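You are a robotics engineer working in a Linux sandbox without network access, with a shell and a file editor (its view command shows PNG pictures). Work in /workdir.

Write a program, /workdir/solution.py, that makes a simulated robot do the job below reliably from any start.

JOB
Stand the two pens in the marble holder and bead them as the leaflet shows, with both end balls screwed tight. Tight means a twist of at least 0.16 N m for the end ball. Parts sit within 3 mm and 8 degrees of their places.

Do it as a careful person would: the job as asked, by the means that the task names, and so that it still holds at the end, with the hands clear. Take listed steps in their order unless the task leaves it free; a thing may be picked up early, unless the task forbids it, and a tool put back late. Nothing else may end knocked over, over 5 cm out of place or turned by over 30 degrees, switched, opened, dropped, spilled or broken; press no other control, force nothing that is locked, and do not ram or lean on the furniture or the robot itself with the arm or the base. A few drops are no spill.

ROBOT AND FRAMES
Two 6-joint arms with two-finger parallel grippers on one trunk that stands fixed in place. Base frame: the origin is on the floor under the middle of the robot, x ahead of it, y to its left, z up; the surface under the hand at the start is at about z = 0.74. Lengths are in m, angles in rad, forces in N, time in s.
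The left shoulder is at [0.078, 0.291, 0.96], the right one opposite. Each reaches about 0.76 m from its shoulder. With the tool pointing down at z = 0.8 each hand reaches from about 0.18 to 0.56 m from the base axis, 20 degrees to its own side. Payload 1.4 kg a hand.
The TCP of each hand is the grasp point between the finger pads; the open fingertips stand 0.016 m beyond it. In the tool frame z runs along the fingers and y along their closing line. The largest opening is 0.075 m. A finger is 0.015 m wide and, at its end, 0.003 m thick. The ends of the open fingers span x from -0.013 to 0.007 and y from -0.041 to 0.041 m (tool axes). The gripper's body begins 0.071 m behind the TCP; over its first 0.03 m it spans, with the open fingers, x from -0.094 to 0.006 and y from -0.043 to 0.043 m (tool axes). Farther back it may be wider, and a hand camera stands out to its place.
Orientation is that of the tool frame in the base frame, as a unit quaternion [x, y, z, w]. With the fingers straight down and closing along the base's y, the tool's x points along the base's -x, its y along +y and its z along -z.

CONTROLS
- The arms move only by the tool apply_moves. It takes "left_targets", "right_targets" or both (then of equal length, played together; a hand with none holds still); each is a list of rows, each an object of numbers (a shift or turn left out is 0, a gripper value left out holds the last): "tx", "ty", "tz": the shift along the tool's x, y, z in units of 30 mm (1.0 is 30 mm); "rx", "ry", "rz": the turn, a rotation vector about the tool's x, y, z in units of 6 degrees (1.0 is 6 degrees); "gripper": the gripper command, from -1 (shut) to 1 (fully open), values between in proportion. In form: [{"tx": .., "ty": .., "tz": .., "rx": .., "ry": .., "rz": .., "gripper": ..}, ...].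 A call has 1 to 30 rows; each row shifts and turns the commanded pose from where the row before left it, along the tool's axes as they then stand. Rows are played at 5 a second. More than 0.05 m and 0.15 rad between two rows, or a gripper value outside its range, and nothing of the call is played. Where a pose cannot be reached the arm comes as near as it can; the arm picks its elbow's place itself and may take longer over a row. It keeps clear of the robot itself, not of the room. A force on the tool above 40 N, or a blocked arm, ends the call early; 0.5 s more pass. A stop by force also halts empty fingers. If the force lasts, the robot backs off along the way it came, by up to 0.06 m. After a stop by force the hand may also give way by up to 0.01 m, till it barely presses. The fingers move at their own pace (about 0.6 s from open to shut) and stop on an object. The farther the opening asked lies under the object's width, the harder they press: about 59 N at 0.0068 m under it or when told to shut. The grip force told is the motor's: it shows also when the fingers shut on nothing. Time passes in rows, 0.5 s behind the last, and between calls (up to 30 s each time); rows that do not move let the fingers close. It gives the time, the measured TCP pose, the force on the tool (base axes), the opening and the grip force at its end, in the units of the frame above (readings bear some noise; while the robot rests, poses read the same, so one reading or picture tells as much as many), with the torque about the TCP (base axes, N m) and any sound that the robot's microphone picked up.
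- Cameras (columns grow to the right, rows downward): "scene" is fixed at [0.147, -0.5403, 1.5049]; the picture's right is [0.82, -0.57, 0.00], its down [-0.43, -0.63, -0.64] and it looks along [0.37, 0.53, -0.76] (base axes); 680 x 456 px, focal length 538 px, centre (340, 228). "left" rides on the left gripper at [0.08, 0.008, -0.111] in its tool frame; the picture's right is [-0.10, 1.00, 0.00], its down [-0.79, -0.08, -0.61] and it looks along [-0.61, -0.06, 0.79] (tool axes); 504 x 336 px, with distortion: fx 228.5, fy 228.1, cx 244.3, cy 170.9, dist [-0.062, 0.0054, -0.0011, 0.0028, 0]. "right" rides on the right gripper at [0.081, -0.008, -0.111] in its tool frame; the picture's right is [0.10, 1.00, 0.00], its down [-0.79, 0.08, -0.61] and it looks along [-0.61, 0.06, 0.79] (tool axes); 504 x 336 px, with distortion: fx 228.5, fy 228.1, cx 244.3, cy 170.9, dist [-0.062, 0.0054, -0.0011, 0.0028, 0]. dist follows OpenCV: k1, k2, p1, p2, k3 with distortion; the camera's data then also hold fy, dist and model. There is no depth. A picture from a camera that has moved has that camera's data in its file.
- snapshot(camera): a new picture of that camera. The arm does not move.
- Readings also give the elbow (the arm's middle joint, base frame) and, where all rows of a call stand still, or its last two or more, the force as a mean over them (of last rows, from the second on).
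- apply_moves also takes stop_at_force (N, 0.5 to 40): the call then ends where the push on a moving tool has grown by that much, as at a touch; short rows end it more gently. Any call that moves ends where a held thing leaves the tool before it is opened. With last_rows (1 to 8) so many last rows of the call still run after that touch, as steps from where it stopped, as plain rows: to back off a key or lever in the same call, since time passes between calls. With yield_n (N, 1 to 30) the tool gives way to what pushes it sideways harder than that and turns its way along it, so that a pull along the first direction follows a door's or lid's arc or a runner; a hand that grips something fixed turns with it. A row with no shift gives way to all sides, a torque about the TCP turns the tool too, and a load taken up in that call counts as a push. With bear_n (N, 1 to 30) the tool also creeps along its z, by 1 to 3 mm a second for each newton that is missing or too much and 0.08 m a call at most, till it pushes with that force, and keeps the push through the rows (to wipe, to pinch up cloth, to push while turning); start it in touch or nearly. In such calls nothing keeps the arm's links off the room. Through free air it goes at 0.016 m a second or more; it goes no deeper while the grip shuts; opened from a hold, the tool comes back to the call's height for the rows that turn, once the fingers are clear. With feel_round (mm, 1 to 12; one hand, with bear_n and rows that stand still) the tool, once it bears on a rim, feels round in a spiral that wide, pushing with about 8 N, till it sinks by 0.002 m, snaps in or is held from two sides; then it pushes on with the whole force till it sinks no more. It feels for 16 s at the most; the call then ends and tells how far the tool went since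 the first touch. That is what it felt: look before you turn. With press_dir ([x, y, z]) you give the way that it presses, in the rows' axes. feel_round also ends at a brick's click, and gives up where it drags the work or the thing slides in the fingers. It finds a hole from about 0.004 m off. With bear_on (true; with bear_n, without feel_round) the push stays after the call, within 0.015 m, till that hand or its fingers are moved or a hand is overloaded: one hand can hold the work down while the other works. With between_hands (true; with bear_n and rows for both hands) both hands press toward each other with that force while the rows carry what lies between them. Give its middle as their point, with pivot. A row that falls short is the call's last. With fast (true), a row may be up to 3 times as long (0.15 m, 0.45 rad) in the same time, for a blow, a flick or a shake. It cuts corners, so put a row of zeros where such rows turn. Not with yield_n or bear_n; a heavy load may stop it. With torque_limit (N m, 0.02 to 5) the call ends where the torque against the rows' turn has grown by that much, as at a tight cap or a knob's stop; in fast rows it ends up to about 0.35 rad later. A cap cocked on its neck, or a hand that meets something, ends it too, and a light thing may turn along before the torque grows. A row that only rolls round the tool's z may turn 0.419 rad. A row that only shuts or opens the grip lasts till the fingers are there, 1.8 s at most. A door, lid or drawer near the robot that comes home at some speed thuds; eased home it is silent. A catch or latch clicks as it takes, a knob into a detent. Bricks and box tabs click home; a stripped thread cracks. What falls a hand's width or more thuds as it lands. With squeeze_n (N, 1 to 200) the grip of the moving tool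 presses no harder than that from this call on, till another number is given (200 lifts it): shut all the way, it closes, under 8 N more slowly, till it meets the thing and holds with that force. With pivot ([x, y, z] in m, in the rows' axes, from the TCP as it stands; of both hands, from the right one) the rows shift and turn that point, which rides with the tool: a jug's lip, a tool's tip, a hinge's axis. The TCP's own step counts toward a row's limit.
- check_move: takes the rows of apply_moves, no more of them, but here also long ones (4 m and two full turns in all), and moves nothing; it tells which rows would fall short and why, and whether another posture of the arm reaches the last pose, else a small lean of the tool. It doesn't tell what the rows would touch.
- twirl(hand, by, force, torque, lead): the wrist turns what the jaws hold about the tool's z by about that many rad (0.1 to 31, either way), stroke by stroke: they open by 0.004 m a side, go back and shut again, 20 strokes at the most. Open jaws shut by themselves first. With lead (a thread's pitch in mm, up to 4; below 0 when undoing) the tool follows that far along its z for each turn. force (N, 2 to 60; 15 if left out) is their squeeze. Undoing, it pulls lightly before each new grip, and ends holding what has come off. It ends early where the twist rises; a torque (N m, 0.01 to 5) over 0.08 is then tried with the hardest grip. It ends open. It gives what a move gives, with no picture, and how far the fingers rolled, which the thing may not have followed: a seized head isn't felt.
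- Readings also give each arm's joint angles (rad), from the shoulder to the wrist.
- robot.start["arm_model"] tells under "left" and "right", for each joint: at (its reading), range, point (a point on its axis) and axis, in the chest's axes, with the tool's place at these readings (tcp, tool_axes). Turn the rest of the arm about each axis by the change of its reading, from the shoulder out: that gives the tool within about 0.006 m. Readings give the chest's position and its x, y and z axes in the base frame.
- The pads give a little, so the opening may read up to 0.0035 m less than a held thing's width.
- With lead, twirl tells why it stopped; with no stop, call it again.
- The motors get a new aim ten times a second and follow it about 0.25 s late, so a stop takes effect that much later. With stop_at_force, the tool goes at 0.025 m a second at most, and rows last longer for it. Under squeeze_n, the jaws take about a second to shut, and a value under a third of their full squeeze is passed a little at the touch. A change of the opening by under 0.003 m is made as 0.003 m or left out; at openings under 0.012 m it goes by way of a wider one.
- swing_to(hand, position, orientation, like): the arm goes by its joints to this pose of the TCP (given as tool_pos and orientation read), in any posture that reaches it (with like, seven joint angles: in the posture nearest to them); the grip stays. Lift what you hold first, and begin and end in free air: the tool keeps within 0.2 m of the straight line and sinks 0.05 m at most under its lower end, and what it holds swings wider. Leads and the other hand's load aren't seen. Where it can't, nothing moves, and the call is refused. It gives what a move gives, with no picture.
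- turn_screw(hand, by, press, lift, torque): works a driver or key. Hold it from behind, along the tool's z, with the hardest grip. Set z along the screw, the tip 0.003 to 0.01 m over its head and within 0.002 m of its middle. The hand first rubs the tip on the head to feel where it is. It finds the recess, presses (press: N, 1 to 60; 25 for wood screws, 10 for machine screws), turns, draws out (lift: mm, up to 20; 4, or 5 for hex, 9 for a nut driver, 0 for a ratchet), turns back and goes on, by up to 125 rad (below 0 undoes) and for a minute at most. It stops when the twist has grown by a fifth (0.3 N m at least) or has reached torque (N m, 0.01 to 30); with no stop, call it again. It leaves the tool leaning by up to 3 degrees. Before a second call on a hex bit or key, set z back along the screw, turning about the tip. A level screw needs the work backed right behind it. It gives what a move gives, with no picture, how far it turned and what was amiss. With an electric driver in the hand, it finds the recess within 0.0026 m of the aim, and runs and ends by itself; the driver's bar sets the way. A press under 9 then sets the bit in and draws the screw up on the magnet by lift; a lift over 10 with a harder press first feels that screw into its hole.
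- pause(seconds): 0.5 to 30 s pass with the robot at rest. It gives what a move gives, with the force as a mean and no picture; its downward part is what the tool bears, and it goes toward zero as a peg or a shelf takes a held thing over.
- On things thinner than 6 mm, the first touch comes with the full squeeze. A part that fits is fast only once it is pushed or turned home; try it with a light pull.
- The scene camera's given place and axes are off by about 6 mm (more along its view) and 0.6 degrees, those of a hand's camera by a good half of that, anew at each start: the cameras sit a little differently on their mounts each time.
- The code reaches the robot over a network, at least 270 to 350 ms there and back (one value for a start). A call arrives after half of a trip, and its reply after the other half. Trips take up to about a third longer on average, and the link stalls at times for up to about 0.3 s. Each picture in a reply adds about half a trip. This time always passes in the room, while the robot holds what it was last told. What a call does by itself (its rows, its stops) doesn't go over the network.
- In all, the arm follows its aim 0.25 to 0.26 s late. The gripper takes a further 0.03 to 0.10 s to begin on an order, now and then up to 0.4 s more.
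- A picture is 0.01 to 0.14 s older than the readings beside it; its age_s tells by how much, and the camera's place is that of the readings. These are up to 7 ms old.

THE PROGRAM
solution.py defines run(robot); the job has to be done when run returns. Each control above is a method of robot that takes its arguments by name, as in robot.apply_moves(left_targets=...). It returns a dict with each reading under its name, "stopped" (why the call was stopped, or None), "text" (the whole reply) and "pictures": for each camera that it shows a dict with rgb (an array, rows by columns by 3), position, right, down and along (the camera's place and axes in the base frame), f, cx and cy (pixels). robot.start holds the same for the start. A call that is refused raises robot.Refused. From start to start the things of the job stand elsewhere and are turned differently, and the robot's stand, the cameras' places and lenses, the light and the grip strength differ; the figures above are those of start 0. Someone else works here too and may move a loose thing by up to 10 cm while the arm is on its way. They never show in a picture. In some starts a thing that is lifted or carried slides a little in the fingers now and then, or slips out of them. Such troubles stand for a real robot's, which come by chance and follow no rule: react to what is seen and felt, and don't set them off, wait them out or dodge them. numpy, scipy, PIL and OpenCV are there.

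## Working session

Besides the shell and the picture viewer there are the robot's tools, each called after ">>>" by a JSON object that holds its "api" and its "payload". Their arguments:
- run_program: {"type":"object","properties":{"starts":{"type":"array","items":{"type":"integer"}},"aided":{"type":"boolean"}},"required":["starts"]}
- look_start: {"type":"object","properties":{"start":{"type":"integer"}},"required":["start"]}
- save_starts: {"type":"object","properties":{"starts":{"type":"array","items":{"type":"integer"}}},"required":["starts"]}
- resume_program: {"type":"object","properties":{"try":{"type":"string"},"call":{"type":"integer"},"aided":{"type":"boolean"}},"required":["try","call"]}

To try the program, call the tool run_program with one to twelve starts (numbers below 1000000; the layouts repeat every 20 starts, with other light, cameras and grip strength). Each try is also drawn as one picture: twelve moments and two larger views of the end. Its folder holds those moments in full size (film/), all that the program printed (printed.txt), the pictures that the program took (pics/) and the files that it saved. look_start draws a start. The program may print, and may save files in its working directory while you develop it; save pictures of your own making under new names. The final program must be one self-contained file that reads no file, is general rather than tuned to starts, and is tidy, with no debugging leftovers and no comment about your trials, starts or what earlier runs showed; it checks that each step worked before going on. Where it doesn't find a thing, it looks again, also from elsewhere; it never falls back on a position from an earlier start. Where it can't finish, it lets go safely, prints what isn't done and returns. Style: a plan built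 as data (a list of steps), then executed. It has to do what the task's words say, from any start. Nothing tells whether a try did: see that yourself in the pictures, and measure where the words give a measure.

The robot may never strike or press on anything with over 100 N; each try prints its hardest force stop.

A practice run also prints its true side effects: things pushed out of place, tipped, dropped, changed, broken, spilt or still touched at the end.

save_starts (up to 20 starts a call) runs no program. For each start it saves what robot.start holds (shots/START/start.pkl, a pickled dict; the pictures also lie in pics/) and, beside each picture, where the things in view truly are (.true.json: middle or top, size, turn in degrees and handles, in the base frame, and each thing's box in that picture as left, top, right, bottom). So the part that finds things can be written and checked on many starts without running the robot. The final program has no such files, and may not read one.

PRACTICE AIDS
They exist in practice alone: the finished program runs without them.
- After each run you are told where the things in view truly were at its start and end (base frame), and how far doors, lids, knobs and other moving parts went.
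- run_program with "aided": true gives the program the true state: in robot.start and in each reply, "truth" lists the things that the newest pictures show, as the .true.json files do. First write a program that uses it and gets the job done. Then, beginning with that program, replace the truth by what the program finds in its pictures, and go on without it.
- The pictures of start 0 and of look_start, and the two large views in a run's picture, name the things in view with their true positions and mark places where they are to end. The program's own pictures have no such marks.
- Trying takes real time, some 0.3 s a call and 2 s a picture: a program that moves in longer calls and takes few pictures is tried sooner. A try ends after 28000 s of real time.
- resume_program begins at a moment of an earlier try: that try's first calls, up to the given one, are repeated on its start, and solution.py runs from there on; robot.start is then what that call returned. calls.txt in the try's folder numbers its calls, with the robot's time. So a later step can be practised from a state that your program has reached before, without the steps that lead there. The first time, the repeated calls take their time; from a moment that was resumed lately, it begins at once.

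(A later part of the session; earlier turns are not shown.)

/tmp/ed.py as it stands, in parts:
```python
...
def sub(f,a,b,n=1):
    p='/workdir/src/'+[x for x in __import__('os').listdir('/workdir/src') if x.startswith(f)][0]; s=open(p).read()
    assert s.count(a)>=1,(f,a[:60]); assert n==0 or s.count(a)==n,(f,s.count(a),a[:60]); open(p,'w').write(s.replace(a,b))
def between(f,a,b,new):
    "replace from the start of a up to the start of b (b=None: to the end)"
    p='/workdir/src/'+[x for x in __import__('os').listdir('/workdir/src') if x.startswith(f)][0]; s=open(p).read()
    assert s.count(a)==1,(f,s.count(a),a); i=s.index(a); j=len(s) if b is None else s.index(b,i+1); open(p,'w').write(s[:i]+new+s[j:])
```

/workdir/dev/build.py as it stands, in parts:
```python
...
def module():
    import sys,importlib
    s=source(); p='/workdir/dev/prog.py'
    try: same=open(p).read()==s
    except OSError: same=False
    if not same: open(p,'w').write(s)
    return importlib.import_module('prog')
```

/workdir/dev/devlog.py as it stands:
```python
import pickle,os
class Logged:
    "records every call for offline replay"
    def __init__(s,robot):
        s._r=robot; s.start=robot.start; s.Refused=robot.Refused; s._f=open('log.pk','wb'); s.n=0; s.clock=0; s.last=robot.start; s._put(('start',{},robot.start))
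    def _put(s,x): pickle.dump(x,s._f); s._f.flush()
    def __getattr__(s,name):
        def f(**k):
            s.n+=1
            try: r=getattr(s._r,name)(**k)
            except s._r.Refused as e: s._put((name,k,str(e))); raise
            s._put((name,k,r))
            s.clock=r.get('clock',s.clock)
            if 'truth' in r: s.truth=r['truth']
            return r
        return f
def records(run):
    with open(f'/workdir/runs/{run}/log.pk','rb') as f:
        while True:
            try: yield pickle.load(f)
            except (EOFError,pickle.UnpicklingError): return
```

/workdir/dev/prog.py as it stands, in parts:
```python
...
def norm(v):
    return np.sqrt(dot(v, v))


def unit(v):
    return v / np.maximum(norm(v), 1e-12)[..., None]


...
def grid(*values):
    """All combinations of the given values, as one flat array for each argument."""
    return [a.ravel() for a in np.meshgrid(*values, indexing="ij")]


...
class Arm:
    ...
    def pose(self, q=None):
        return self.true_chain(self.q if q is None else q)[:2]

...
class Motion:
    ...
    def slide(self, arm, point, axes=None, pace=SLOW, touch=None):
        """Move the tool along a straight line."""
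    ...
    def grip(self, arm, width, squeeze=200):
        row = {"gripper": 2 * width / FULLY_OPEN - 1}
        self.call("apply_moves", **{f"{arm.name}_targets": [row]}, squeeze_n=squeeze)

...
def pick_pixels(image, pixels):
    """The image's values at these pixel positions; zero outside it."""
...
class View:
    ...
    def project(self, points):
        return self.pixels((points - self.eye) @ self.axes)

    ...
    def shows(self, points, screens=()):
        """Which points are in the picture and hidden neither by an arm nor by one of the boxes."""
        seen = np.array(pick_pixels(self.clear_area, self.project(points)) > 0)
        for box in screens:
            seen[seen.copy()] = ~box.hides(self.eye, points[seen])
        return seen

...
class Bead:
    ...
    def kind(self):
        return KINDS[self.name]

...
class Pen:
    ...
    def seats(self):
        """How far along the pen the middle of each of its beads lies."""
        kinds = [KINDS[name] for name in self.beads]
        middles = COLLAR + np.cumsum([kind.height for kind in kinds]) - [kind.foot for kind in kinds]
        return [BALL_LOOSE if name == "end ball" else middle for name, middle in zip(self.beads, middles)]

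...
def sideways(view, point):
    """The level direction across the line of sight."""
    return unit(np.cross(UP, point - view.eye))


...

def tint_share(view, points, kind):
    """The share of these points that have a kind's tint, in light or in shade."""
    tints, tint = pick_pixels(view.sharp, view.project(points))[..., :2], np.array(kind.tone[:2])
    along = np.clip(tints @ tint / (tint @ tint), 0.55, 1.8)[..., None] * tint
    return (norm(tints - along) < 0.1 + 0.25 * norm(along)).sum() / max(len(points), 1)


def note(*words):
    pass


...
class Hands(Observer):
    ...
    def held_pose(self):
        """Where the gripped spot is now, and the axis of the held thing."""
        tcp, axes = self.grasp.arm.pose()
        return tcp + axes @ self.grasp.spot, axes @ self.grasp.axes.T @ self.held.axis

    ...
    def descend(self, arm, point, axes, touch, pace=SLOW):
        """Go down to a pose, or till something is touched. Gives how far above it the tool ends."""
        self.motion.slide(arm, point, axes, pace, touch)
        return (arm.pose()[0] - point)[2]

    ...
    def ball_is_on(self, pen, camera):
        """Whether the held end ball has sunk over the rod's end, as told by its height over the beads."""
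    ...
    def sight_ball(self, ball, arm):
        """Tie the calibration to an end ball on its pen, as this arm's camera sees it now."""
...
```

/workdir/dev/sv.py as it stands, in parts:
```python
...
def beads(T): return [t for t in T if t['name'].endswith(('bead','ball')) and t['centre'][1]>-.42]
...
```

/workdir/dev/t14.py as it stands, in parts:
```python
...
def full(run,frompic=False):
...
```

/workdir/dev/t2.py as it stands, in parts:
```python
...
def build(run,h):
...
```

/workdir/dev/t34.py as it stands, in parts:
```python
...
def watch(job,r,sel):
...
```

```bash
cd /workdir; cat src/p6_look.py src/p8_job.py
```

```text
# ----------------------------------------------------------------------------------------------
# Looking
# ----------------------------------------------------------------------------------------------


class Observer:
    """Takes pictures, and keeps the calibration and the scene up to date with them."""

    def __init__(self, robot):
        self.motion = Motion(robot)
        self.arms = self.motion.arms
        self.calibration = Calibration(self.arms)
        self.scene = Scene(self.calibration)
        self.planner = Planner(self.motion, self.scene)
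        self.last_seen = np.array([0.4, 0.0, TABLE])

    def obstacles(self, *but):
        return self.scene.obstacles(*but) if self.scene.table else [UNKNOWN_TABLE]

    def go(self, arm, q, pace=FAST):
        self.motion.travel(arm, q, self.obstacles(), pace)

    def park(self, arm):
        q = posture(arm, *PARKED)
        if np.abs(q - arm.q).max() > 0.08:
            self.go(arm, q)

    def open_wide(self, arm):
        if arm.width < FULLY_OPEN - 0.005 and not len(arm.load):
            self.motion.grip(arm, FULLY_OPEN)

    def snap(self, arm):
        picture = self.motion.robot.snapshot(camera=arm.name)["pictures"][arm.name]
        arm.note_mount(picture)
        self.calibration.views.append(View(arm, self.motion.other(arm), picture))
        return self.calibration.views[-1]

    def look(self, arm, *but):
        """Take a picture and refine the calibration with the lying beads that it shows."""
        view = self.snap(arm)
        for bead in self.scene.beads:
            if bead not in but:
                self.scene.sight(view, bead, 0.004)
        self.calibration.adjust()
        return view

    def look_at(self, target, distance, elevation=1.0, earlier=(), *but):
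        """A picture of a place from above, from another side than the earlier pictures."""
        ways = [unit(view.eye - target) for view in earlier]
        for arm, q in self.planner.outlooks(target, distance, elevation, ways, self.scene.screens(*but)):
            self.park(self.motion.other(arm))
            path = self.motion.route(arm, q, self.obstacles())
            if path is not None:
                self.motion.follow(arm, path, FAST)
                self.open_wide(arm)
                return self.look(arm, *but)
        raise Trouble("no camera can be brought to look there")

    def survey(self):
        """Look over the table with both cameras, calibrate the arms and find what is there."""
        for arm in self.arms[::-1]:
            self.park(arm)
        views = []
        for arm in self.arms:
            own = []
            for pose in SURVEY:
                self.go(arm, posture(arm, *pose))
                own.append(self.snap(arm))
            self.park(arm)
            views += own
        self.make_sense_of(views)

    def make_sense_of(self, views):
        scene, calibration = self.scene, self.calibration
        for arm in self.arms:
            own = [view for view in views if view.arm is arm]
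            arm.error[LENS_SHIFT] = arm.expected_error[LENS_SHIFT] = fit_mount(own)
            for view in own:
                view.place()
            arm.table_tone += table_tone(own)
        calibration.bootstrap(views)
        for _ in range(2):
            scene.beads, calibration.marks = [], []
            scene.find_holder(views)
            scene.find_furnishing(views)
            for name in PEN_TONES:
                if name not in scene.pens:
                    scene.find_pen(name, views)
            scene.find_beads(views, [name for name, kind in KINDS.items() for _ in range(kind.wanted)])
            calibration.adjust(4)

    def tidy_up(self):
        for view in self.calibration.views:
            view.forget()

    def look_round(self, target, distance, count, *but):
        views = []
        for _ in range(count):
            views.append(self.look_at(target, distance, 1.0, views, *but))
        return views

    def search(self, near, find):
        """Look round a place, then over the whole table, till find(views, area) has success."""
        everywhere = np.stack(grid([0.3, 0.5], [-0.28, -0.06, 0.16, 0.34], [TABLE]), -1)
        for place in [near] + sorted(everywhere, key=lambda place: norm(place - near)):
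            self.tidy_up()
            try:
                views = self.look_round(np.r_[place[:2], TABLE], 0.3, 3)
            except Trouble:
                continue
            if find(views, place[:2] + np.array([[-0.17], [0.17]])):
                return
        raise Trouble("it is nowhere to be seen")

    def find_holder(self):
        """Find the holder after it has been moved, keeping well above wherever it may be."""
        scene = self.scene
        keep_out = Box(scene.holder.middle, (0.08, 0.05, 0.15), scene.holder.axes)
        scene.kit.append(keep_out)
        try:
            self.search(scene.holder.middle, scene.find_holder)
        finally:
            scene.kit = [box for box in scene.kit if box is not keep_out]

    def check_holder(self):
        pose = self.scene.track_holder(self.look_round(self.scene.holder.middle + 0.028 * UP, 0.26, 1))
        if pose is None:
            self.find_holder()
        else:
            self.scene.set_holder(pose)

    def locate_pen(self, name):
        """Look closely at a lying pen, and search for it if it is not where it was."""
        scene = self.scene

        def find(views, area):
            return scene.find_pen(name, views, area)

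        near = scene.pens[name].at(-0.02) if name in scene.pens else self.last_seen
        for _ in range(3):
            if name in scene.pens:
                near = scene.pens[name].at(-0.02)
                views = self.look_round(near, 0.22, 2)
                del scene.pens[name]
                if find(views, near[:2] + np.array([[-0.08], [0.08]])):
                    return scene.pens[name]
            self.search(near, find)
        raise Trouble(f"the {name} pen cannot be made out")

    def examine(self, bead):
        """Look closely at a lying bead for its place and its axis. False if it is not there."""
        scene, views, fit = self.scene, [], None
        bead.mark = scene.new_mark(bead.middle)
        for elevation in (1.15, 0.7, 1.3, 0.9):
            views.append(self.look_at(bead.middle, 0.18, elevation, views, bead))
            if scene.sight(views[-1], bead, 0.008) is not None:
                self.calibration.adjust()
            if len(views) - len(bead.mark.sightings) > 1:
                break
            fit = scene.fit_axis(bead, views) if len(bead.mark.sightings) > 1 else None
            if fit and fit[2] > 0.02:
                break
        if not fit:
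            return False
        bead.mark.sightings.clear()
        bead.mark, bead.axis = scene.new_mark(fit[0]), fit[1]
        for view in views:
            scene.sight(view, bead, 0.002)
        self.calibration.adjust()
        note("examined", bead.name, bead.middle, bead.axis, fit[2], len(views))
        return True

    def locate_bead(self, name):
        """A lying bead of this kind, closely looked at. It is searched for if need be."""
        scene, near, doubted = self.scene, self.last_seen, False

        def known():
            return [bead for bead in scene.beads if bead.name == name]

        def find(views, area):
            scene.find_beads(views, [name], area)
            return known()

        for _ in range(5):
            if not known():
                self.search(near, find)
                doubted = True
            bead = min(known(), key=lambda bead: norm(bead.middle - scene.holder.middle))
            if self.examine(bead):
                return bead
            scene.beads.remove(bead)
            scene.decoys += bead.boxes() * doubted
            near = near if doubted else bead.middle
        raise Trouble(f"the {name} cannot be made out")


# ----------------------------------------------------------------------------------------------
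# The job
# ----------------------------------------------------------------------------------------------

ATTEMPTS = 5


class Job(Hands):
    """The steps of the plan. Each can be begun anew after trouble."""

    def hole_on(self, side):
        """The hole that is on the robot's left (1) or right (-1), or the one that is still free."""
        taken = [pen.hole for pen in self.scene.pens.values() if pen.hole]
        return -taken[0] if taken else side * (1 if self.scene.holder.axes[1, 0] > 0 else -1)

    def stand(self, name, side):
        self.check_holder()
        pen = self.locate_pen(name)
        grasp = self.planner.pen_grasp(pen, self.hole_on(side))
        if not grasp:
            raise Trouble(f"the {name} pen is out of reach")
        self.pick_pen(pen, grasp)
        self.insert_pen(self.hole_on(side))

    def fetch(self, name, pen):
        """Pick up a bead so that it can be threaded, setting it down elsewhere first if need be."""
        threading = self.planner.threading_pitches(pen, name)
        for _ in range(4):
            bead = self.locate_bead(name)
            grasp = self.planner.bead_grasp(bead, bead.middle, threading) if bead.axis[2] > 0.99 else None
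            if grasp:
                return self.pick_bead(bead, grasp)
            transfer = self.planner.transfer(bead, threading)
            if not transfer:
                raise Trouble(f"the {name} is out of reach")
            self.pick_bead(bead, transfer[0])
            self.put_down(transfer[1].axes, transfer[2])
        raise Trouble(f"the {name} will not stand upright")

    def thread(self, pen_name, name):
        pen = self.scene.pens[pen_name]
        self.fetch(name, pen)
        view = self.snap(self.slip_on(pen))
        if fit_bead(view, name, pen.at(pen.seats()[-1]), UP, 0.004) is None:
            note("NOT SEEN")

    def tighten(self, pen_name):
        pen = self.scene.pens[pen_name]
        self.check_holder()
        plan = self.planner.screwing(pen)
        if not plan:
            raise Trouble(f"the hands cannot both get at the {pen_name} pen")
        self.screw_down(pen, plan)

    def recover(self):
        raise SystemExit

    def attempt(self, action, arguments):
        for _ in range(ATTEMPTS):
            self.tidy_up()
            note("STEP", action.__name__, *arguments)
            try:
                action(self, *arguments)
                return True
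            except Trouble as trouble:
                print(f"Trouble: {trouble}")
                return False
        return False


LEFT, RIGHT = 1, -1
PLAN = [
    ("find the parts", Job.survey),
    ("stand the gold pen in the holder", Job.stand, "gold", LEFT),
    ("stand the purple pen in the holder", Job.stand, "purple", RIGHT),
    *((f"thread a {bead} on the gold pen", Job.thread, "gold", bead)
      for bead in ("pink round", "white disc", "green melon", "white disc", "pink round")),
    *((f"thread the {bead} on the purple pen", Job.thread, "purple", bead)
      for bead in ("teal round", "yellow hexagon", "brown barrel", "orange hexagon")),
    ("set an end ball on the gold pen", Job.thread, "gold", "end ball"),
    ("screw the gold pen's end ball tight", Job.tighten, "gold"),
    ("set an end ball on the purple pen", Job.thread, "purple", "end ball"),
    ("screw the purple pen's end ball tight", Job.tighten, "purple"),
]


def run(robot):
    job = Job(robot)
    for index, (_, action, *arguments) in enumerate(PLAN):
        if not job.attempt(action, arguments):
            print("Not done: " + "; ".join(step[0] for step in PLAN[index:]))
            break
    else:
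        print("Both pens stand beaded in the holder, with their end balls tight.")
    for arm in job.arms:
        job.park(arm)
```

```bash
cd /workdir; cat src/p7_hands.py
```

```text
# ----------------------------------------------------------------------------------------------
# Handling
# ----------------------------------------------------------------------------------------------

GENTLE, FULL = 25, 200
GAP, STAND_OFF = 0.008, 0.05
TIGHT, THREAD_TURNS = 0.13, 6.0

# Where to aim, one try after the other, beside the place that the pictures give: ahead and to the side.
NUDGES = [(0, 0), (0, 0), (1, 0), (-1, 0), (0, 1), (0, -1), (0, 0), (1.5, 0), (-1.5, 0)]


class Hands(Observer):
    """The skills: picking up, putting down, standing a pen, threading and screwing."""

    def __init__(self, robot):
        super().__init__(robot)
        self.held = self.grasp = None

    def hold(self, thing, grasp):
        """Note what a hand holds now, as balls in its tool frame."""
        self.held, self.grasp = thing, grasp
        if isinstance(thing, Pen):
            along = np.linspace(PEN_TIP + 0.004, ROD_END, 14)[:, None] - PEN_GRIP
            grasp.arm.load = np.c_[grasp.spot + along * thing.axis @ grasp.axes, [0.006] * len(along)]
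        else:
            grasp.arm.load = np.r_[grasp.spot, thing.kind.foot][None]

    def held_pose(self):
        """Where the gripped spot is now, and the axis of the held thing."""
        tcp, axes = self.grasp.arm.pose()
        return tcp + axes @ self.grasp.spot, axes @ self.grasp.axes.T @ self.held.axis

    def release(self):
        self.last_seen = self.held_pose()[0]
        self.motion.grip(self.grasp.arm, self.grasp.opening)
        self.held, self.grasp.arm.load = None, np.zeros((0, 4))

    def check_grip(self):
        """Raise if the thing is not between the fingers, or has slipped out."""
        width, arm = 2 * ROD_RADIUS if isinstance(self.held, Pen) else self.held.kind.width, self.grasp.arm
        if not max(width - 0.006, 0.0012) < arm.width < width + 0.002:
            name, width = self.held.name, arm.width
            self.release()
            raise Trouble(f"the {arm.name} hand does not hold the {name}: it is {1000 * width:.1f} mm open")

    def lift(self, arm, height):
        point = arm.pose()[0]
        self.motion.slide(arm, point + min(0.015, height) * UP, touch=25)
        self.motion.slide(arm, point + height * UP, pace=STEADY)

    def descend(self, arm, point, axes, touch, pace=SLOW):
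        """Go down to a pose, or till something is touched. Gives how far above it the tool ends."""
        self.motion.slide(arm, point, axes, pace, touch)
        return (arm.pose()[0] - point)[2]

    def reach_for(self, grasp, sighted):
        """Bring the open hand round a lying thing. sighted(view) gives the spot to grip, or None."""
        arm, motion, point = grasp.arm, self.motion, sighted(None)
        self.park(motion.other(arm))
        self.go(arm, arm.joints_for(grasp.tool_at(point) + HOVER * UP, grasp.axes)[0])
        motion.grip(arm, grasp.opening)
        seen = 0
        for height in (HOVER, NEAR):
            motion.slide(arm, grasp.tool_at(point) + height * UP, grasp.axes)
            found = sighted(self.snap(arm))
            point, seen = (point, seen) if found is None else (found, seen + 1)
        if not seen:
            raise Trouble("the part is no longer where it was")
        motion.settle(arm, grasp.tool_at(point) + NEAR * UP, 0.001)
        if self.descend(arm, grasp.tool_at(point), grasp.axes, 12) > 0.003:
            raise Trouble("the fingers met something on the way down")
        motion.settle(arm, grasp.tool_at(point), 0.0008)
        tcp, axes = arm.pose()
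        return replace(grasp, axes=axes, spot=(point - tcp) @ axes * [1, 0, 1])

    def reach_for_bead(self, bead, grasp):
        def sighted(view):
            if view is None:
                return bead.middle
            if self.scene.sight(view, bead, 0.005) is None:
                return None
            self.calibration.adjust()
            ray = view.axes @ bead.mark.sightings[-1][1]
            return view.eye + ray * dot(ray, bead.middle - view.eye)

        return self.reach_for(grasp, sighted)

    def pick_bead(self, bead, grasp):
        grasp = self.reach_for_bead(bead, grasp)
        self.motion.grip(grasp.arm, 0, GENTLE)
        self.scene.beads.remove(bead)
        self.hold(bead, grasp)
        self.lift(grasp.arm, HOVER)
        self.check_grip()
        note("picked", bead.name, grasp.arm.name, grasp.spot * 1e3, grasp.arm.width * 1e3)

    def pick_pen(self, pen, grasp):
        views = []

        def sighted(view):
            views.extend([view] if view else [])
            if view and self.scene.fit_pen(pen, views, 0.001) < 0.2:
                return None
            return pen.at(PEN_GRIP)

        grasp = self.reach_for(grasp, sighted)
        self.motion.grip(grasp.arm, 0, FULL)
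        del self.scene.pens[pen.name]
        self.hold(pen, grasp)
        self.lift(grasp.arm, HOVER)
        self.check_grip()
        note("picked", pen.name, grasp.arm.name, grasp.spot * 1e3, grasp.arm.width * 1e3)

    def put_down(self, axes, place):
        """Set the held thing down, with the gripped spot at about this place."""
        arm, thing = self.grasp.arm, self.held
        point = place - axes @ self.grasp.spot
        self.park(self.motion.other(arm))
        self.go(arm, arm.joints_for(point + HOVER * UP, axes)[0], STEADY)
        self.check_grip()
        self.motion.slide(arm, point + 0.008 * UP, axes)
        self.descend(arm, point - 0.002 * UP, axes, 5, CREEP)
        middle, axis = self.held_pose()
        self.release()
        self.lift(arm, HOVER)
        if isinstance(thing, Pen):
            self.scene.pens[thing.name] = Pen(thing.name, middle - PEN_GRIP * axis, axis)
        else:
            self.scene.add_bead(thing.name, middle)

    def line_up(self, axes, point, cameras, offset, tolerance):
        """Where the tool has to be to have the held thing over its target, starting from a guess.

        offset(view) tells how far across the view the target lies from the thing, or gives None.
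        """
        arm = self.grasp.arm
        for _ in range(3):
            self.motion.slide(arm, point, axes)
            self.motion.settle(arm, point, 0.0012)
            tcp, views = arm.pose()[0], [self.snap(camera) for camera in cameras]
            seen = [(sideways(view, self.held_pose()[0]), offset(view)) for view in views]
            seen = [(side, shift + dot(side, tcp - point)) for side, shift in seen if shift is not None]
            if not seen:
                raise Trouble("the target is not where it was")
            sides, shifts = map(np.array, zip(*seen))
            point = point + np.linalg.solve(sides.T @ sides + 0.02 * np.eye(3), sides.T @ shifts)
            note("line up", (point - tcp) * 1e3)
            if norm((point - tcp)[:2]) < tolerance:
                break
        return point

    def tries(self, axes, point, cameras, offset, step):
        """Line the held thing up anew for each try, and give where to aim and how hard to touch."""
        ways = np.array([np.cross(axes[:, 1], UP), axes[:, 1] * [1, 1, 0]])
        for number, nudge in enumerate(NUDGES):
            point = self.line_up(axes, point, cameras, offset, step)
            yield point + step * (nudge @ ways), 7 + 0.7 * number

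    def take_positions(self, target, axes, posts):
        """Bring the held thing high over its target and post the other hand. Gives the cameras to use."""
        arm, other = self.grasp.arm, self.motion.other(self.grasp.arm)
        self.park(other)
        self.go(arm, arm.joints_for(target - axes @ self.grasp.spot, axes)[0], STEADY)
        self.check_grip()
        for post in posts:
            path = self.motion.route(other, post, self.obstacles())
            if path is not None:
                self.motion.follow(other, path, FAST)
                self.open_wide(other)
                return [arm, other]
        note("NO POST")
        return [arm]

    def bring_pen_over(self, side):
        """Hold the pen upright over a hole, whichever way it has turned in the fingers."""
        arm, hole = self.grasp.arm, self.scene.hole(side)
        for _ in range(3):
            attitudes = upright_attitudes(self.grasp.axes, self.held.axis)
            load, arm.load = arm.load, arm.load[:0]
            costs = self.planner.insertion_costs(arm, side, attitudes, self.grasp.spot)
            arm.load = load
            axes, posts = self.planner.watched(self.grasp, attitudes, costs, hole + (PEN_HANG + GAP) * UP,
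                                              hole + 0.03 * UP, pen_rating)
            watch = self.take_positions(hole + (PEN_HANG + 0.03) * UP, axes, posts)
            axis, fit = fit_held_pen(self.snap(watch[-1]), self.held.name, *self.held_pose(), arm.pose()[1][:, 1])
            note("held pen", axis, fit)
            if fit < 0.2:
                raise Trouble(f"the {self.held.name} pen cannot be made out in the hand")
            self.hold(replace(self.held, axis=axis), replace(self.grasp, axes=arm.pose()[1]))
            if axis[2] > np.cos(0.05):
                return axes, watch
        raise Trouble(f"the {self.held.name} pen keeps turning in the fingers")

    def insert_pen(self, side):
        """Stand the held pen in a hole."""
        axes, watch = self.bring_pen_over(side)
        scene, pen, grasp, arm, length = self.scene, self.held, self.grasp, self.grasp.arm, PEN_HANG

        def offset(view):
            spot, axis = self.held_pose()
            shift, fit = fit_lean(view, Pen(pen.name, spot - PEN_GRIP * axis, axis), PEN_TIP, [], 0.012)
            pose = scene.track_holder([view])
            note("pen", view.arm.name, shift * 1e3, fit)
            if pose is None or fit < 0.2:
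                return None
            hole = np.r_[pose[:2], 0] + side * HOLE_OFFSET * level(pose[2])
            return dot(hole - spot + length * axis, sideways(view, spot)) - shift

        guess = scene.hole(side) + GAP * UP + length * pen.axis - axes @ grasp.spot
        for point, touch in self.tries(axes, guess, watch[1:], offset, 0.003):
            self.motion.settle(arm, point, 0.001)
            short = self.descend(arm, point - (GAP + HOLDER_TOP - STANDING - PEN_TIP) * pen.axis, axes, touch + 3)
            note("inserted", short * 1e3, arm.force)
            self.check_grip()
            if short < 0.015:
                break
            self.lift(arm, point[2] - arm.pose()[0][2])
        else:
            raise Trouble(f"the {pen.name} pen does not go into its hole")
        self.release()
        scene.pens[pen.name] = Pen(pen.name, pen.middle, pen.axis, side)
        scene.set_holder(scene.holder_pose())
        self.motion.slide(arm, arm.pose()[0] - 0.035 * axes[:, 2])

    def slip_on(self, pen):
        """Lower the held bead or end ball onto a pen's rod and let it go."""
        scene, name, grasp, arm = self.scene, self.held.name, self.grasp, self.grasp.arm
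        attitudes = upright_attitudes(grasp.axes, self.held.axis)
        costs = self.planner.threading_costs(arm, pen, name, attitudes, grasp.spot)
        above = pen.at(ROD_END) + (KINDS[name].foot + GAP) * UP
        axes, posts = self.planner.watched(grasp, attitudes, costs, above, above - 0.025 * UP, bead_rating)
        watch = self.take_positions(above + 0.02 * UP, axes, posts)

        def offset(view):
            middle = fit_bead(view, name, *self.held_pose(), 0.004, arm)
            held = Box(self.held_pose()[0], (0, 0, 0), radius=0.8 * KINDS[name].foot)
            shift, fit = fit_lean(view, pen, ROD_END, scene.screens(pen) + [held], 0.007)
            note("rod", view.arm.name, shift * 1e3, fit)
            if middle is None or fit < 0.2:
                return None
            return dot(pen.at(ROD_END) - middle, sideways(view, middle)) + shift

        for point, touch in self.tries(axes, above - axes @ grasp.spot, watch, offset, 0.0015):
            self.motion.settle(arm, point - 0.005 * UP)
            note("before", (arm.pose()[0] - point) * 1e3)
            depth = pen.lowering(name) + 0.003 * (name == "end ball")
            short = self.descend(arm, point - (GAP + depth) * UP, axes, touch)
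            note("lowered", short * 1e3, arm.force, (arm.pose()[0] - point) * 1e3)
            self.check_grip()
            if self.ball_is_on(pen, watch[-1]) if name == "end ball" else short < depth - 0.007:
                break
        else:
            raise Trouble(f"the {name} does not go onto the rod")
        self.release()
        pen.beads.append(name)
        self.lift(arm, max(above[2] + 0.02 - arm.pose()[0][2], 0.03))
        return watch[-1]

    def ball_is_on(self, pen, camera):
        """Whether the held end ball has sunk over the rod's end, as told by its height over the beads."""
        view, below = self.snap(camera), pen.at(pen.seats()[-1])
        ball = fit_bead(view, "end ball", *self.held_pose(), 0.004, self.grasp.arm)
        bead = fit_bead(view, pen.beads[-1], below, UP, 0.005)
        if ball is None or bead is None:
            return self.held_pose()[0][2] < pen.at(BALL_LOOSE)[2] + 0.0025
        toward = unit(view.eye - below)
        rise = (ball - bead - dot(ball - bead, toward) * toward)[2] / (1 - toward[2]**2)
        note("ball", (rise - BALL_LOOSE + pen.seats()[-1]) * 1e3, (self.held_pose()[0] - pen.at(BALL_LOOSE)) * 1e3)
        return rise < BALL_LOOSE - pen.seats()[-1] + 0.0025

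    def sight_ball(self, ball, arm):
        """Tie the calibration to an end ball on its pen, as this arm's camera sees it now."""
        view = self.snap(arm)
        found = fit_bead(view, ball.name, ball.middle, UP, 0.006)
        if found is not None:
            ball.mark.sightings.append((view, view.ray_to(found), 0.2))
            self.calibration.adjust()
        return found is not None

    def survey_ball(self, pen, plan, place):
        """Look at a pen's end ball from along the stroke, ending above the stroke's beginning."""
        ball, arm, seen = Bead("end ball", self.scene.new_mark(place)), plan.turner, 0
        for heading in plan.headings[[-1, len(plan.headings) // 2, 0]]:
            axes = attitude(heading, plan.pitch)
            self.go(arm, arm.joints_for(ball.middle - axes @ BALL_SPOT + 0.028 * UP, axes)[0])
            seen += self.sight_ball(ball, arm)
        if seen < 2:
            raise Trouble(f"the {pen.name} pen's end ball is not where it was")
        note("ball at", ball.middle * 1e3, (ball.middle - place) * 1e3)
        return ball

    def hold_barrel(self, pen, plan, ball):
        grasp, arm, motion = plan.hold, plan.hold.arm, self.motion
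        along = barrel_grip(np.arccos(-grasp.axes[2, 2]))
        leaning = replace(pen, axis=unit(ball.middle - self.scene.hole(pen.hole)))
        leaning.middle = ball.middle - BALL_LOOSE * leaning.axis
        point = grasp.tool_at(leaning.at(along))
        self.go(arm, arm.joints_for(point - 0.045 * grasp.axes[:, 2], grasp.axes)[0])
        motion.grip(arm, grasp.opening)
        motion.slide(arm, point - 0.02 * grasp.axes[:, 2], grasp.axes)
        view = self.snap(arm)
        shift, fit = fit_lean(view, leaning, along, [self.scene.holder], 0.006)
        note("barrel", shift * 1e3, fit)
        if fit < 0.2:
            raise Trouble(f"the {pen.name} pen is not where it was")
        point = point + shift * sideways(view, pen.middle)
        motion.slide(arm, point, grasp.axes, touch=12)
        motion.settle(arm, point)
        motion.grip(arm, 0, FULL)
        note("holding", arm.width * 1e3, arm.force)
        if abs(arm.width - 2 * BARREL_RADIUS) > 0.0025:
            raise Trouble(f"the {arm.name} hand missed the {pen.name} pen's barrel")

    def stroke(self, plan, middle, headings, pace):
        """Swing the turning hand round the ball's axis. Gives the twist that it then reads."""
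        arm, axes = plan.turner, attitude(headings, plan.pitch)
        path = arm.joints_for(middle - axes @ BALL_SPOT, axes)[0]
        self.motion.follow(arm, path[1:], pace, start=path[0])
        return (arm.torque - np.cross(arm.pose()[1] @ BALL_SPOT, arm.force))[2]

    def screw_down(self, pen, plan):
        """Hold a pen's barrel and turn its end ball, stroke by stroke, till the fingers slip on it."""
        arm, motion, headings = plan.turner, self.motion, plan.headings
        self.park(plan.hold.arm)
        ball = self.survey_ball(pen, plan, pen.at(BALL_LOOSE))
        self.hold_barrel(pen, plan, ball)
        motion.grip(arm, BALL_OPENING)
        top = self.survey_ball(pen, plan, ball.middle).middle
        axes = attitude(headings[0], plan.pitch)
        motion.slide(arm, top - axes @ BALL_SPOT, axes, touch=12)
        free = self.stroke(plan, top, headings, STEADY)
        turns = tight = 0
        while tight < 2:
            if turns > THREAD_TURNS + 4:
                raise Trouble(f"the {pen.name} pen's end ball does not get tight")
            middle = top - (BALL_LOOSE - BALL_TIGHT) * min(turns / THREAD_TURNS, 1) * UP
            self.stroke(plan, middle, headings[::-1], FAST)
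            motion.settle(arm, middle - axes @ BALL_SPOT, 0.0008)
            firm = turns > THREAD_TURNS - 1
            motion.grip(arm, 0, FULL if firm else GENTLE)
            width = arm.width
            twist = self.stroke(plan, middle, headings, STEADY) - free
            note("stroke", turns, twist, free, width * 1e3, arm.width * 1e3, arm.force, plan.hold.arm.torque[2])
            motion.grip(arm, BALL_OPENING)
            if abs(width - KINDS["end ball"].width + 0.001) > 0.003:
                raise Trouble(f"the {arm.name} hand missed the {pen.name} pen's end ball")
            turns += np.ptp(headings) / (2 * np.pi)
            tight = tight + 1 if firm and twist > TIGHT else 0
        self.lift(arm, 0.03)
        self.let_go_of_barrel(plan.hold.arm)

    def let_go_of_barrel(self, arm):
        self.motion.grip(arm, BARREL_OPENING)
        point, axes = arm.pose()
        self.motion.slide(arm, point - 0.045 * axes[:, 2])
```

```bash
cd /workdir/dev; cat shim.py ck.py ed.py build.py t34.py t23.py
```

```text
"runs the built program with a log of all calls, its notes saved, and a checkpoint before each step"
import sys; sys.path[:0]=['/workdir/dev']
import numpy as np, time, traceback, pickle, glob
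import prog
from devlog import Logged
def fmt(w):
    if isinstance(w,(float,np.floating)): return '%.3g'%w
    if isinstance(w,np.ndarray): return '['+' '.join('%.4g'%round(float(x),3 if np.abs(w).max()<1.01 else 1) for x in w.ravel())+']'
    return str(w)
def run(robot,resume=None,last=99,hook=None):
    r=Logged(robot); f=open('notes.txt','w'); t0=time.process_time()
    def note(*w): f.write('%d %.0f '%(r.n,r.clock)+' '.join(map(fmt,w))+'\n'); f.flush()
    prog.note=note
    prog.print=lambda *a:(print(*[str(x)[:90] for x in a]),note('PRINT',*[str(x)[:110] for x in a]))
    attempt=prog.Job.attempt; plan=list(prog.PLAN); first=0
    if resume:
        first=resume[1]; job,r.n=pickle.load(open('/workdir/runs/%s/step%02d.pk'%resume,'rb')); job.motion.robot=r
        prog.Job.__new__=lambda cls,*a:job
        prog.Job.__init__=lambda *a:None
    prog.PLAN[:]=plan[first:last+1]; count=[first]
    def wrapped(s,action,arguments):
        s.tidy_up(); s.motion.robot=None; pickle.dump((s,r.n),open('step%02d.pk'%count[0],'wb')); s.motion.robot=r
        note('CHECKPOINT',count[0],'cpu %.0f'%(time.process_time()-t0)); count[0]+=1
        if hook: hook(s,count[0]-1)
        return attempt(s,action,arguments)
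    prog.Job.attempt=wrapped
    try: prog.run(r)
    except Exception: open('error.txt','w').write(traceback.format_exc()); print(traceback.format_exc()[-250:])
    note('END cpu %.0f'%(time.process_time()-t0))
from sv import *
import prog
from shim import fmt
prog.note=lambda *w:print('  ',*map(fmt,w))
def checkpoint(run,step):
    run=os.path.basename(glob.glob('/workdir/runs/'+run+'*')[0])
    return pickle.load(open(f'/workdir/runs/{run}/step{step:02d}.pk','rb'))
from replay import Replay,End
def replaying(run,step):
    "the job at a checkpoint, with a robot that replays the log from there"
    run=os.path.basename(glob.glob('/workdir/runs/'+run+'*')[0]); job,n=checkpoint(run,step)
    first=int(open(f'/workdir/runs/{run}/notes.txt').readline().split()[0]); r=Replay(run)
    for _ in range(n-first): next(r.it)
    r.n=n; job.motion.robot=r
    return job,r
def do(job,step):
    _,action,*a=PLAN[step]
    try: action(job,*a)
    except End as e: print('END',e)
    except Trouble as e: print('TROUBLE',e)
import sys
def sub(f,a,b,n=1):
    p='/workdir/src/'+[x for x in __import__('os').listdir('/workdir/src') if x.startswith(f)][0]; s=open(p).read()
    assert s.count(a)>=1,(f,a[:60]); assert n==0 or s.count(a)==n,(f,s.count(a),a[:60]); open(p,'w').write(s.replace(a,b))
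def between(f,a,b,new):
    "replace from the start of a up to the start of b (b=None: to the end)"
    p='/workdir/src/'+[x for x in __import__('os').listdir('/workdir/src') if x.startswith(f)][0]; s=open(p).read()
    assert s.count(a)==1,(f,s.count(a),a); i=s.index(a); j=len(s) if b is None else s.index(b,i+1); open(p,'w').write(s[:i]+new+s[j:])
import glob
def source(): return ''.join(open(f).read() for f in sorted(glob.glob('/workdir/src/p*.py')))
def module():
    import sys,importlib
    s=source(); p='/workdir/dev/prog.py'
    try: same=open(p).read()==s
    except OSError: same=False
    if not same: open(p,'w').write(s)
    return importlib.import_module('prog')
from ck import *
import prog
crops=[];labs=[]
def crop(view,centre,pts,lab,S=7,w=26,h=52):
    c=view.project(centre); M=np.array([[-S,0,S*(w+c[0])],[0,-S,S*(h*.55+c[1])]],np.float32)
    im=cv2.warpAffine(view.rgb[...,::-1],M,(2*w*S,2*h*S),flags=cv2.INTER_CUBIC)
    for P,col in pts:
        for p in view.project(P): cv2.circle(im,tuple((16*(M@[*p,1])).astype(int).tolist()),16,col,-1,cv2.LINE_AA,4)
    crops.append(im); labs.append(lab)
def watch(job,r,sel):
    fb,fl=prog.fit_bead,prog.fit_lean; st={}
    def b(view,name,middle,axis,search,hand=None):
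        f=fb(view,name,middle,axis,search,hand); st['b']=None
        if f is not None and hand:
            P=solid_outline(KINDS[name].profile,axis,unit(view.eye-middle))[0]; hid=fingers_hide(hand,view.eye,middle+P); st['b']=[(f+P[~hid],(0,255,0)),(f+P[hid],(0,0,255)),(f[None],(255,255,0))]; st['f']=f
        return f
    def l(view,pen,along,screens,reach):
        keep={}; fo=prog.fit_outline
        def o(views,outline,*a): x=fo(views,outline,*a); keep['p']=outline(x[0],None)[0]; return x
        prog.fit_outline=o; x=fl(view,pen,along,screens,reach); prog.fit_outline=fo
        if st.get('b') and view.arm.name in sel:
            T=[t for t in r.truth if t['centre'][2]>.82 and norm((np.array(t['centre'])-[*st['f'][:2],0])[:2])<.025]; T.sort(key=lambda t:-t['centre'][2]); d=np.array(T[0]['centre'])-T[1]['centre']
            crop(view,st['f'],st['b']+[(keep['p'],(0,255,255))],'%d est %.1f true %.1f'%(r.n,1e3*(dot(pen.at(ROD_END)-st['f'],sideways(view,st['f']))+x[0]),-1e3*dot(d,sideways(view,st['f']))))
        return x
    prog.fit_bead,prog.fit_lean=b,l; return fb,fl
if __name__=='__main__':
    prog.note=lambda *w:None
    for a in sys.argv[2:]:
        run,step=a.split(':'); job,r=replaying(run,int(step)); o=watch(job,r,sys.argv[1]); do(job,int(step)); prog.fit_bead,prog.fit_lean=o
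    print(labs); mont(crops[:10],5,'/workdir/tmp/a.png',1,labs[:10])
from t16 import *
for run in RUNS[int(sys.argv[1])::2]:
    O=surveyed(run); S=O.scene; P=O.planner; t0=time.time(); out=[]
    left=1 if S.holder.axes[1,0]>0 else -1
    for nm,h in(('gold',left),('purple',-left)): S.pens[nm].hole=h; S.pens[nm].beads=['pink round']*4+['end ball']; S.set_holder(S.holder_pose())
    for pen in S.pens.values():
        s=P.screwing(pen); out.append('%s p%d %d..%d hold %d c%.1f'%(s.turner.name[0],*np.degrees([s.pitch,s.headings[0],s.headings[-1],heading_of(s.hold.axes[:,2])]),s.cost) if s else 'NONE')
    for pen in S.pens.values(): pen.beads=pen.beads[:2]
    for b in S.beads:
        if b.name in('black disc','red hexagon','blue round'): continue
        th=P.threading_pitches(S.pens['purple' if b.name.split()[0] in 'teal yellow brown orange' else 'gold'],b.name)
        if not P.bead_grasp(b,b.middle,th):
            t=P.transfer(b,th); d=None if t else P.drag(b)
            out.append(b.name+(' T%s%.1f'%(t[0].arm.name[0],t[0].cost) if t else ' drag %s'%(d[1][:2]*1e3).round() if d else ' STUCK'))
    print(run[-2:],len(S.beads),' | '.join(out),'t%.1f'%(time.time()-t0))
```

```bash
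cd /workdir/dev; cat > /tmp/e1.py <<'EOF'
from ed import *
between('p4','def tint_share(view, points, kind):','def note(','''def has_tint(view, points, tone):
    """Which of these points have the tint of a tone, in light or in shade."""
    tints, tint = pick_pixels(view.sharp, view.project(points))[..., :2], np.array(tone[:2])
    along = np.clip(tints @ tint / (tint @ tint), 0.55, 1.8)[..., None] * tint
    return norm(tints - along) < 0.1 + 0.25 * norm(along)


def tint_share(view, points, kind):
    return has_tint(view, points, kind.tone).sum() / max(len(points), 1)


def pen_tints(view, pen, screens, reach=0.006):
    """For a standing pen's barrel and each of its beads: the share of it that has the right tint.

    The pen is shifted to where that fits best. Parts that are hidden get NaN.
    """
    side, toward = sideways(view, pen.middle), unit(view.eye - pen.middle)
    up = unit(np.cross(toward, side)) * np.sign(np.cross(toward, side)[2])
    front = unit(toward * [1, 1, 0])
    parts = [(-0.008, 0.012, BARREL_RADIUS, PEN_TONES[pen.name][0])]
    parts += [(seat, 0.35 * KINDS[name].foot, KINDS[name].width / 2, KINDS[name].tone)
              for name, seat in zip(pen.beads, pen.seats())]
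    across, along = (values[:, None] for values in grid(np.linspace(-0.5, 0.5, 5), np.linspace(-1, 1, 3)))
    shifts = np.stack(grid(np.arange(-reach, reach + 1e-4, 0.001), np.arange(-0.004, 0.0041, 0.001)), -1) @ [side, up]
    shares = np.full((len(parts), len(shifts)), np.nan)
    for share, (middle, half, radius, tone) in zip(shares, parts):
        points = pen.at(middle + half * along) + radius * (across * side + 0.9 * front)
        seen = view.shows(points, screens)
        if seen.mean() > 0.5:
            share[:] = has_tint(view, points[seen] + shifts[:, None], tone).mean(-1)
    return shares[:, np.argmax(np.nansum(shares, 0) - 10 * norm(shifts))]


''')
sub('p7','''        self.motion.grip(grasp.arm, 0, GENTLE)
        self.scene.beads.remove(bead)''','''        for squeeze in (GENTLE, FULL):
            self.motion.grip(grasp.arm, 0, squeeze)
        self.scene.beads.remove(bead)''')
sub('p7','if self.ball_is_on(pen, watch[-1]) if name','if self.ball_has_caught(pen, watch) if name')
between('p7','    def ball_is_on(','    def sight_ball(','''    def ball_has_caught(self, pen, cameras):
        """Pull lightly at the held end ball. If it has caught on the thread, the pen comes up with it."""
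        arm = self.grasp.arm
        low, axes = arm.pose()
        self.motion.slide(arm, low + TEST_PULL * UP)
        raised = replace(pen, middle=pen.middle + (arm.pose()[0] - low)[2] * UP)
        screens = self.scene.screens(pen) + [Box(self.held_pose()[0], (0, 0, 0), radius=0.008)]
        lead = 0
        for view in map(self.snap, cameras):
            lead += np.nansum(pen_tints(view, raised, screens) - pen_tints(view, pen, screens))
            note("pull", view.arm.name, pen_tints(view, raised, screens), pen_tints(view, pen, screens))
        if lead > 0:
            self.descend(arm, low, axes, 7)
        return lead > 0

''')
sub('p7','GAP, STAND_OFF = 0.008, 0.05','GAP, TEST_PULL = 0.008, 0.02')
EOF
python3 /tmp/e1.py; grep -n "STAND_OFF" ../src/*.py; cat ../runs/041_start9/notes.txt | tail -40 | cut -c1-170; cat t33.py t30.py
```

```text
485 847 bead end ball right 0.438 0.585 1 [0.2 -0.6 1.1]
485 847 bead pink round right 1 0.549 0.812 [-0.291 0.354 0.356]
485 847 ball 5.95 [1.4 3.7 5.3]
489 849 bead end ball left 1 0.566 0.625 [0.534 0.105 -0.151]
489 849 rod left 2.13 0.542
489 849 bead end ball right 0.469 0.634 1 [0.7 0.3 -3.7]
489 849 rod right -0.415 0.526
489 849 line up [-0.5 -1.9 -0.1]
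493 852 bead end ball left 1 0.544 0.562 [0.124 0.291 -0.345]
493 852 rod left 1.55 0.547
493 852 bead end ball right 0.469 0.643 1 [1.6 -0.9 -3.3]
493 852 rod right -0.475 0.531
493 852 line up [0.2 1.2 -0.3]
495 855 before [-0.3 0.3 -5]
496 857 lowered 3.62 [-4.1 2.5 -0.6] [0.1 -0.7 -12.4]
497 857 bead end ball right 0.438 0.594 0.714 [1.3 -1.1 -2.5]
497 857 bead pink round right 1 0.535 0.812 [0.9 -1.1 0.4]
497 857 ball -2.3 [1.6 0.4 0.6]
501 861 bead end ball right 1 0.609 1 [1.2 -1.1 -1.9]
501 861 CHECKPOINT 13 cpu 5
501 861 STEP tighten gold
505 870 track [1.4 1.1 1.1] 0.528
507 873 bead end ball left 1 0.728 1 [0.4 1.2 -0.7]
509 877 bead end ball left 1 0.663 1 [1.6 1.1 0.2]
511 880 bead end ball left 1 0.592 1 [0.169 -0.926 -0.099]
511 880 ball at [367.3 81.3 913.5] [0.7 1.5 0]
515 889 barrel -1.04 0.472
517 893 holding 10.1 [-0.2 0.2 3.5]
522 903 bead end ball left 1 0.671 1 [-1.1 3.2 -1.7]
524 906 bead end ball left 1 0.593 0.969 [-0.5 1.4 0]
524 906 ball at [365.4 85.1 914] [-1.9 3.8 0.4]
531 933 stroke 0 0.121 0.00611 14.1 14.1 [-5.6 1.1 1.5] 0.03
536 950 stroke 0.361 0.0316 0.00611 14.2 14.1 [1.5 -2.6 2.7] -0.01
542 967 stroke 0.722 0.109 0.00611 14.9 14.5 [-3.7 1.3 3.4] 0.06
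547 984 stroke 1.08 0.07 0.00611 13.8 13.8 [-4.9 0.9 1] -0.04
552 1001 stroke 1.44 0.0104 0.00611 14.5 14.2 [2.5 -4.1 4.2] 0.03
559 1020 stroke 1.81 0.0364 0.00611 0 0 [-2.3 1.3 -1.6] 0.01
560 1022 PRINT Trouble: the left hand missed the gold pen's end ball
560 1022 PRINT Not done: screw the gold pen's end ball tight; set an end ball on the purple pen; screw the purple pen's end b
562 1030 END cpu 7
import sys,numpy as np,glob,os
from devlog import records
run=os.path.basename(glob.glob('/workdir/runs/'+sys.argv[1]+'*')[0]); a,b=int(sys.argv[2]),int(sys.argv[3]); side=sys.argv[4]
first=int(open(f'/workdir/runs/{run}/notes.txt').readline().split()[0])
for i,(n,k,r) in enumerate(records(run)):
    if a<=i+first<=b and n!='snapshot' and not isinstance(r,str):
        rows=k.get('left_targets') or k.get('right_targets') or []
        t=r.get('truth',[]); ball=[x for x in t if x['name']=='end ball' and (x['centre'][2]>0.8 or x['centre'][2]<0.7)]
        pens=[x for x in t if x['name']=='beadable pen']; p=min(pens,key=lambda p:np.hypot(*(np.array(p['centre'])-ball[0]['centre'])[:2])) if ball and pens else None
        print(i+first,'LR'['right_targets' in k],len(rows),'G%.1f'%rows[0]['gripper'] if rows and 'gripper' in rows[0] else '',r['clock'],r[side+'_tool_pos'],r[side+'_wrist_force'],r[side+'_wrist_torque'][2],r[side+'_gripper_width'],[(x['centre'],x['yaw'],x['tilt']) for x in ball],p and (p['centre'],p['yaw'],p['tilt']))
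import sys,numpy as np
from devlog import records
run=sys.argv[1]; a,b=int(sys.argv[2]),int(sys.argv[3])
first=int(open(f'/workdir/runs/{run}/notes.txt').readline().split()[0])
for i,(n,k,r) in enumerate(records(run)):
    if a<=i+first<=b:
        if isinstance(r,str): print(i+first,n,r); continue
        rows=k.get('left_targets') or k.get('right_targets') or []
        print(i+first,n,k.get('camera',''),len(rows),{x:y for x,y in k.items() if 'targets' not in x},r.get('clock'),r.get('stopped'),[np.round(r.get(s+'_wrist_force',[0]),1).tolist() for s in('left','right')])
        if len(sys.argv)>4 and 'truth' in r:
            for t in r['truth']:
                if any(w in t['name'] for w in sys.argv[4].split(',')): print('     ',{x:y for x,y in t.items() if x in('name','middle','turn_degrees','turn')})
```

```bash
cd /workdir/dev; ls ../runs | tail -12; git -C /workdir status 2>&1 | head -1; cp -r ../src /tmp/src_backup_1; grep -c "" ../runs/038_start9/notes.txt; grep "CHECKPOINT" ../runs/038_start9/notes.txt; grep "CHECKPOINT" ../runs/04[0-3]*/notes.txt; cat replay.py
```

```text
036_start12
036_start15
036_start9
037_start12
037_start15
037_start9
038_start9
039_start9
040_start9
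041_start9
042_start9
043_start9
bash: line 200: git: command not found
139
136 0 CHECKPOINT 4 cpu 0
173 328 CHECKPOINT 5 cpu 2
219 405 CHECKPOINT 6 cpu 4
257 475 CHECKPOINT 7 cpu 6
296 541 CHECKPOINT 8 cpu 8
326 594 CHECKPOINT 9 cpu 10
359 656 CHECKPOINT 10 cpu 11
392 712 CHECKPOINT 11 cpu 13
../runs/041_start9/notes.txt:392 0 CHECKPOINT 11 cpu 0
../runs/041_start9/notes.txt:446 789 CHECKPOINT 12 cpu 2
../runs/041_start9/notes.txt:501 861 CHECKPOINT 13 cpu 5
"a robot that replays a log; raises End when the calls part from it"
from devlog import records
class End(BaseException): pass
class Replay:
    class Refused(Exception): pass
    def __init__(s,run,strict=True):
        s.it=records(run); s.start=next(s.it)[2]; s.n=0; s.truth=s.start.get('truth'); s.strict=strict; s.last=s.start
    def __getattr__(s,name):
        def f(**k):
            try: n,kk,r=next(s.it)
            except StopIteration: raise End('log ended')
            s.n+=1
            if n!=name or sorted(k)!=sorted(kk) or (name=='snapshot' and k!=kk): raise End(f'call {s.n}: {name} {list(k)} against {n} {list(kk)}')
            if isinstance(r,str): raise s.Refused(r)
            if 'truth' in r: s.truth=r['truth']
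            return r
        return f
```

```bash
cd /workdir/dev; cp -r /tmp/src_backup_1 /tmp/x; sed -i 's/        for squeeze in (GENTLE, FULL):/        for squeeze in SQUEEZES:/' ../src/p7_hands.py; sed -i 's/^GENTLE, FULL = 25, 200/GENTLE, FULL = 25, 200\nSQUEEZES = (GENTLE,)/' ../src/p7_hands.py; python3 -c "import build; build.module()"; timeout 500 python3 t34.py right 038_start9:4 038_start9:5 038_start9:6 038_start9:7 038_start9:8 038_start9:9 038_start9:10 2>&1 | tail -12
```

```text
END call 158: apply_moves ['left_targets'] against snapshot ['camera']
END call 190: apply_moves ['left_targets'] against apply_moves ['left_targets', 'stop_at_force']
END call 247: snapshot ['camera'] against apply_moves ['left_targets']
END call 281: apply_moves ['right_targets'] against snapshot ['camera']
END call 319: apply_moves ['left_targets'] against snapshot ['camera']
END call 342: apply_moves ['left_targets'] against apply_moves ['left_targets', 'stop_at_force']
END call 380: apply_moves ['left_targets'] against snapshot ['camera']
['245 est 3.4 true 1.2']
```

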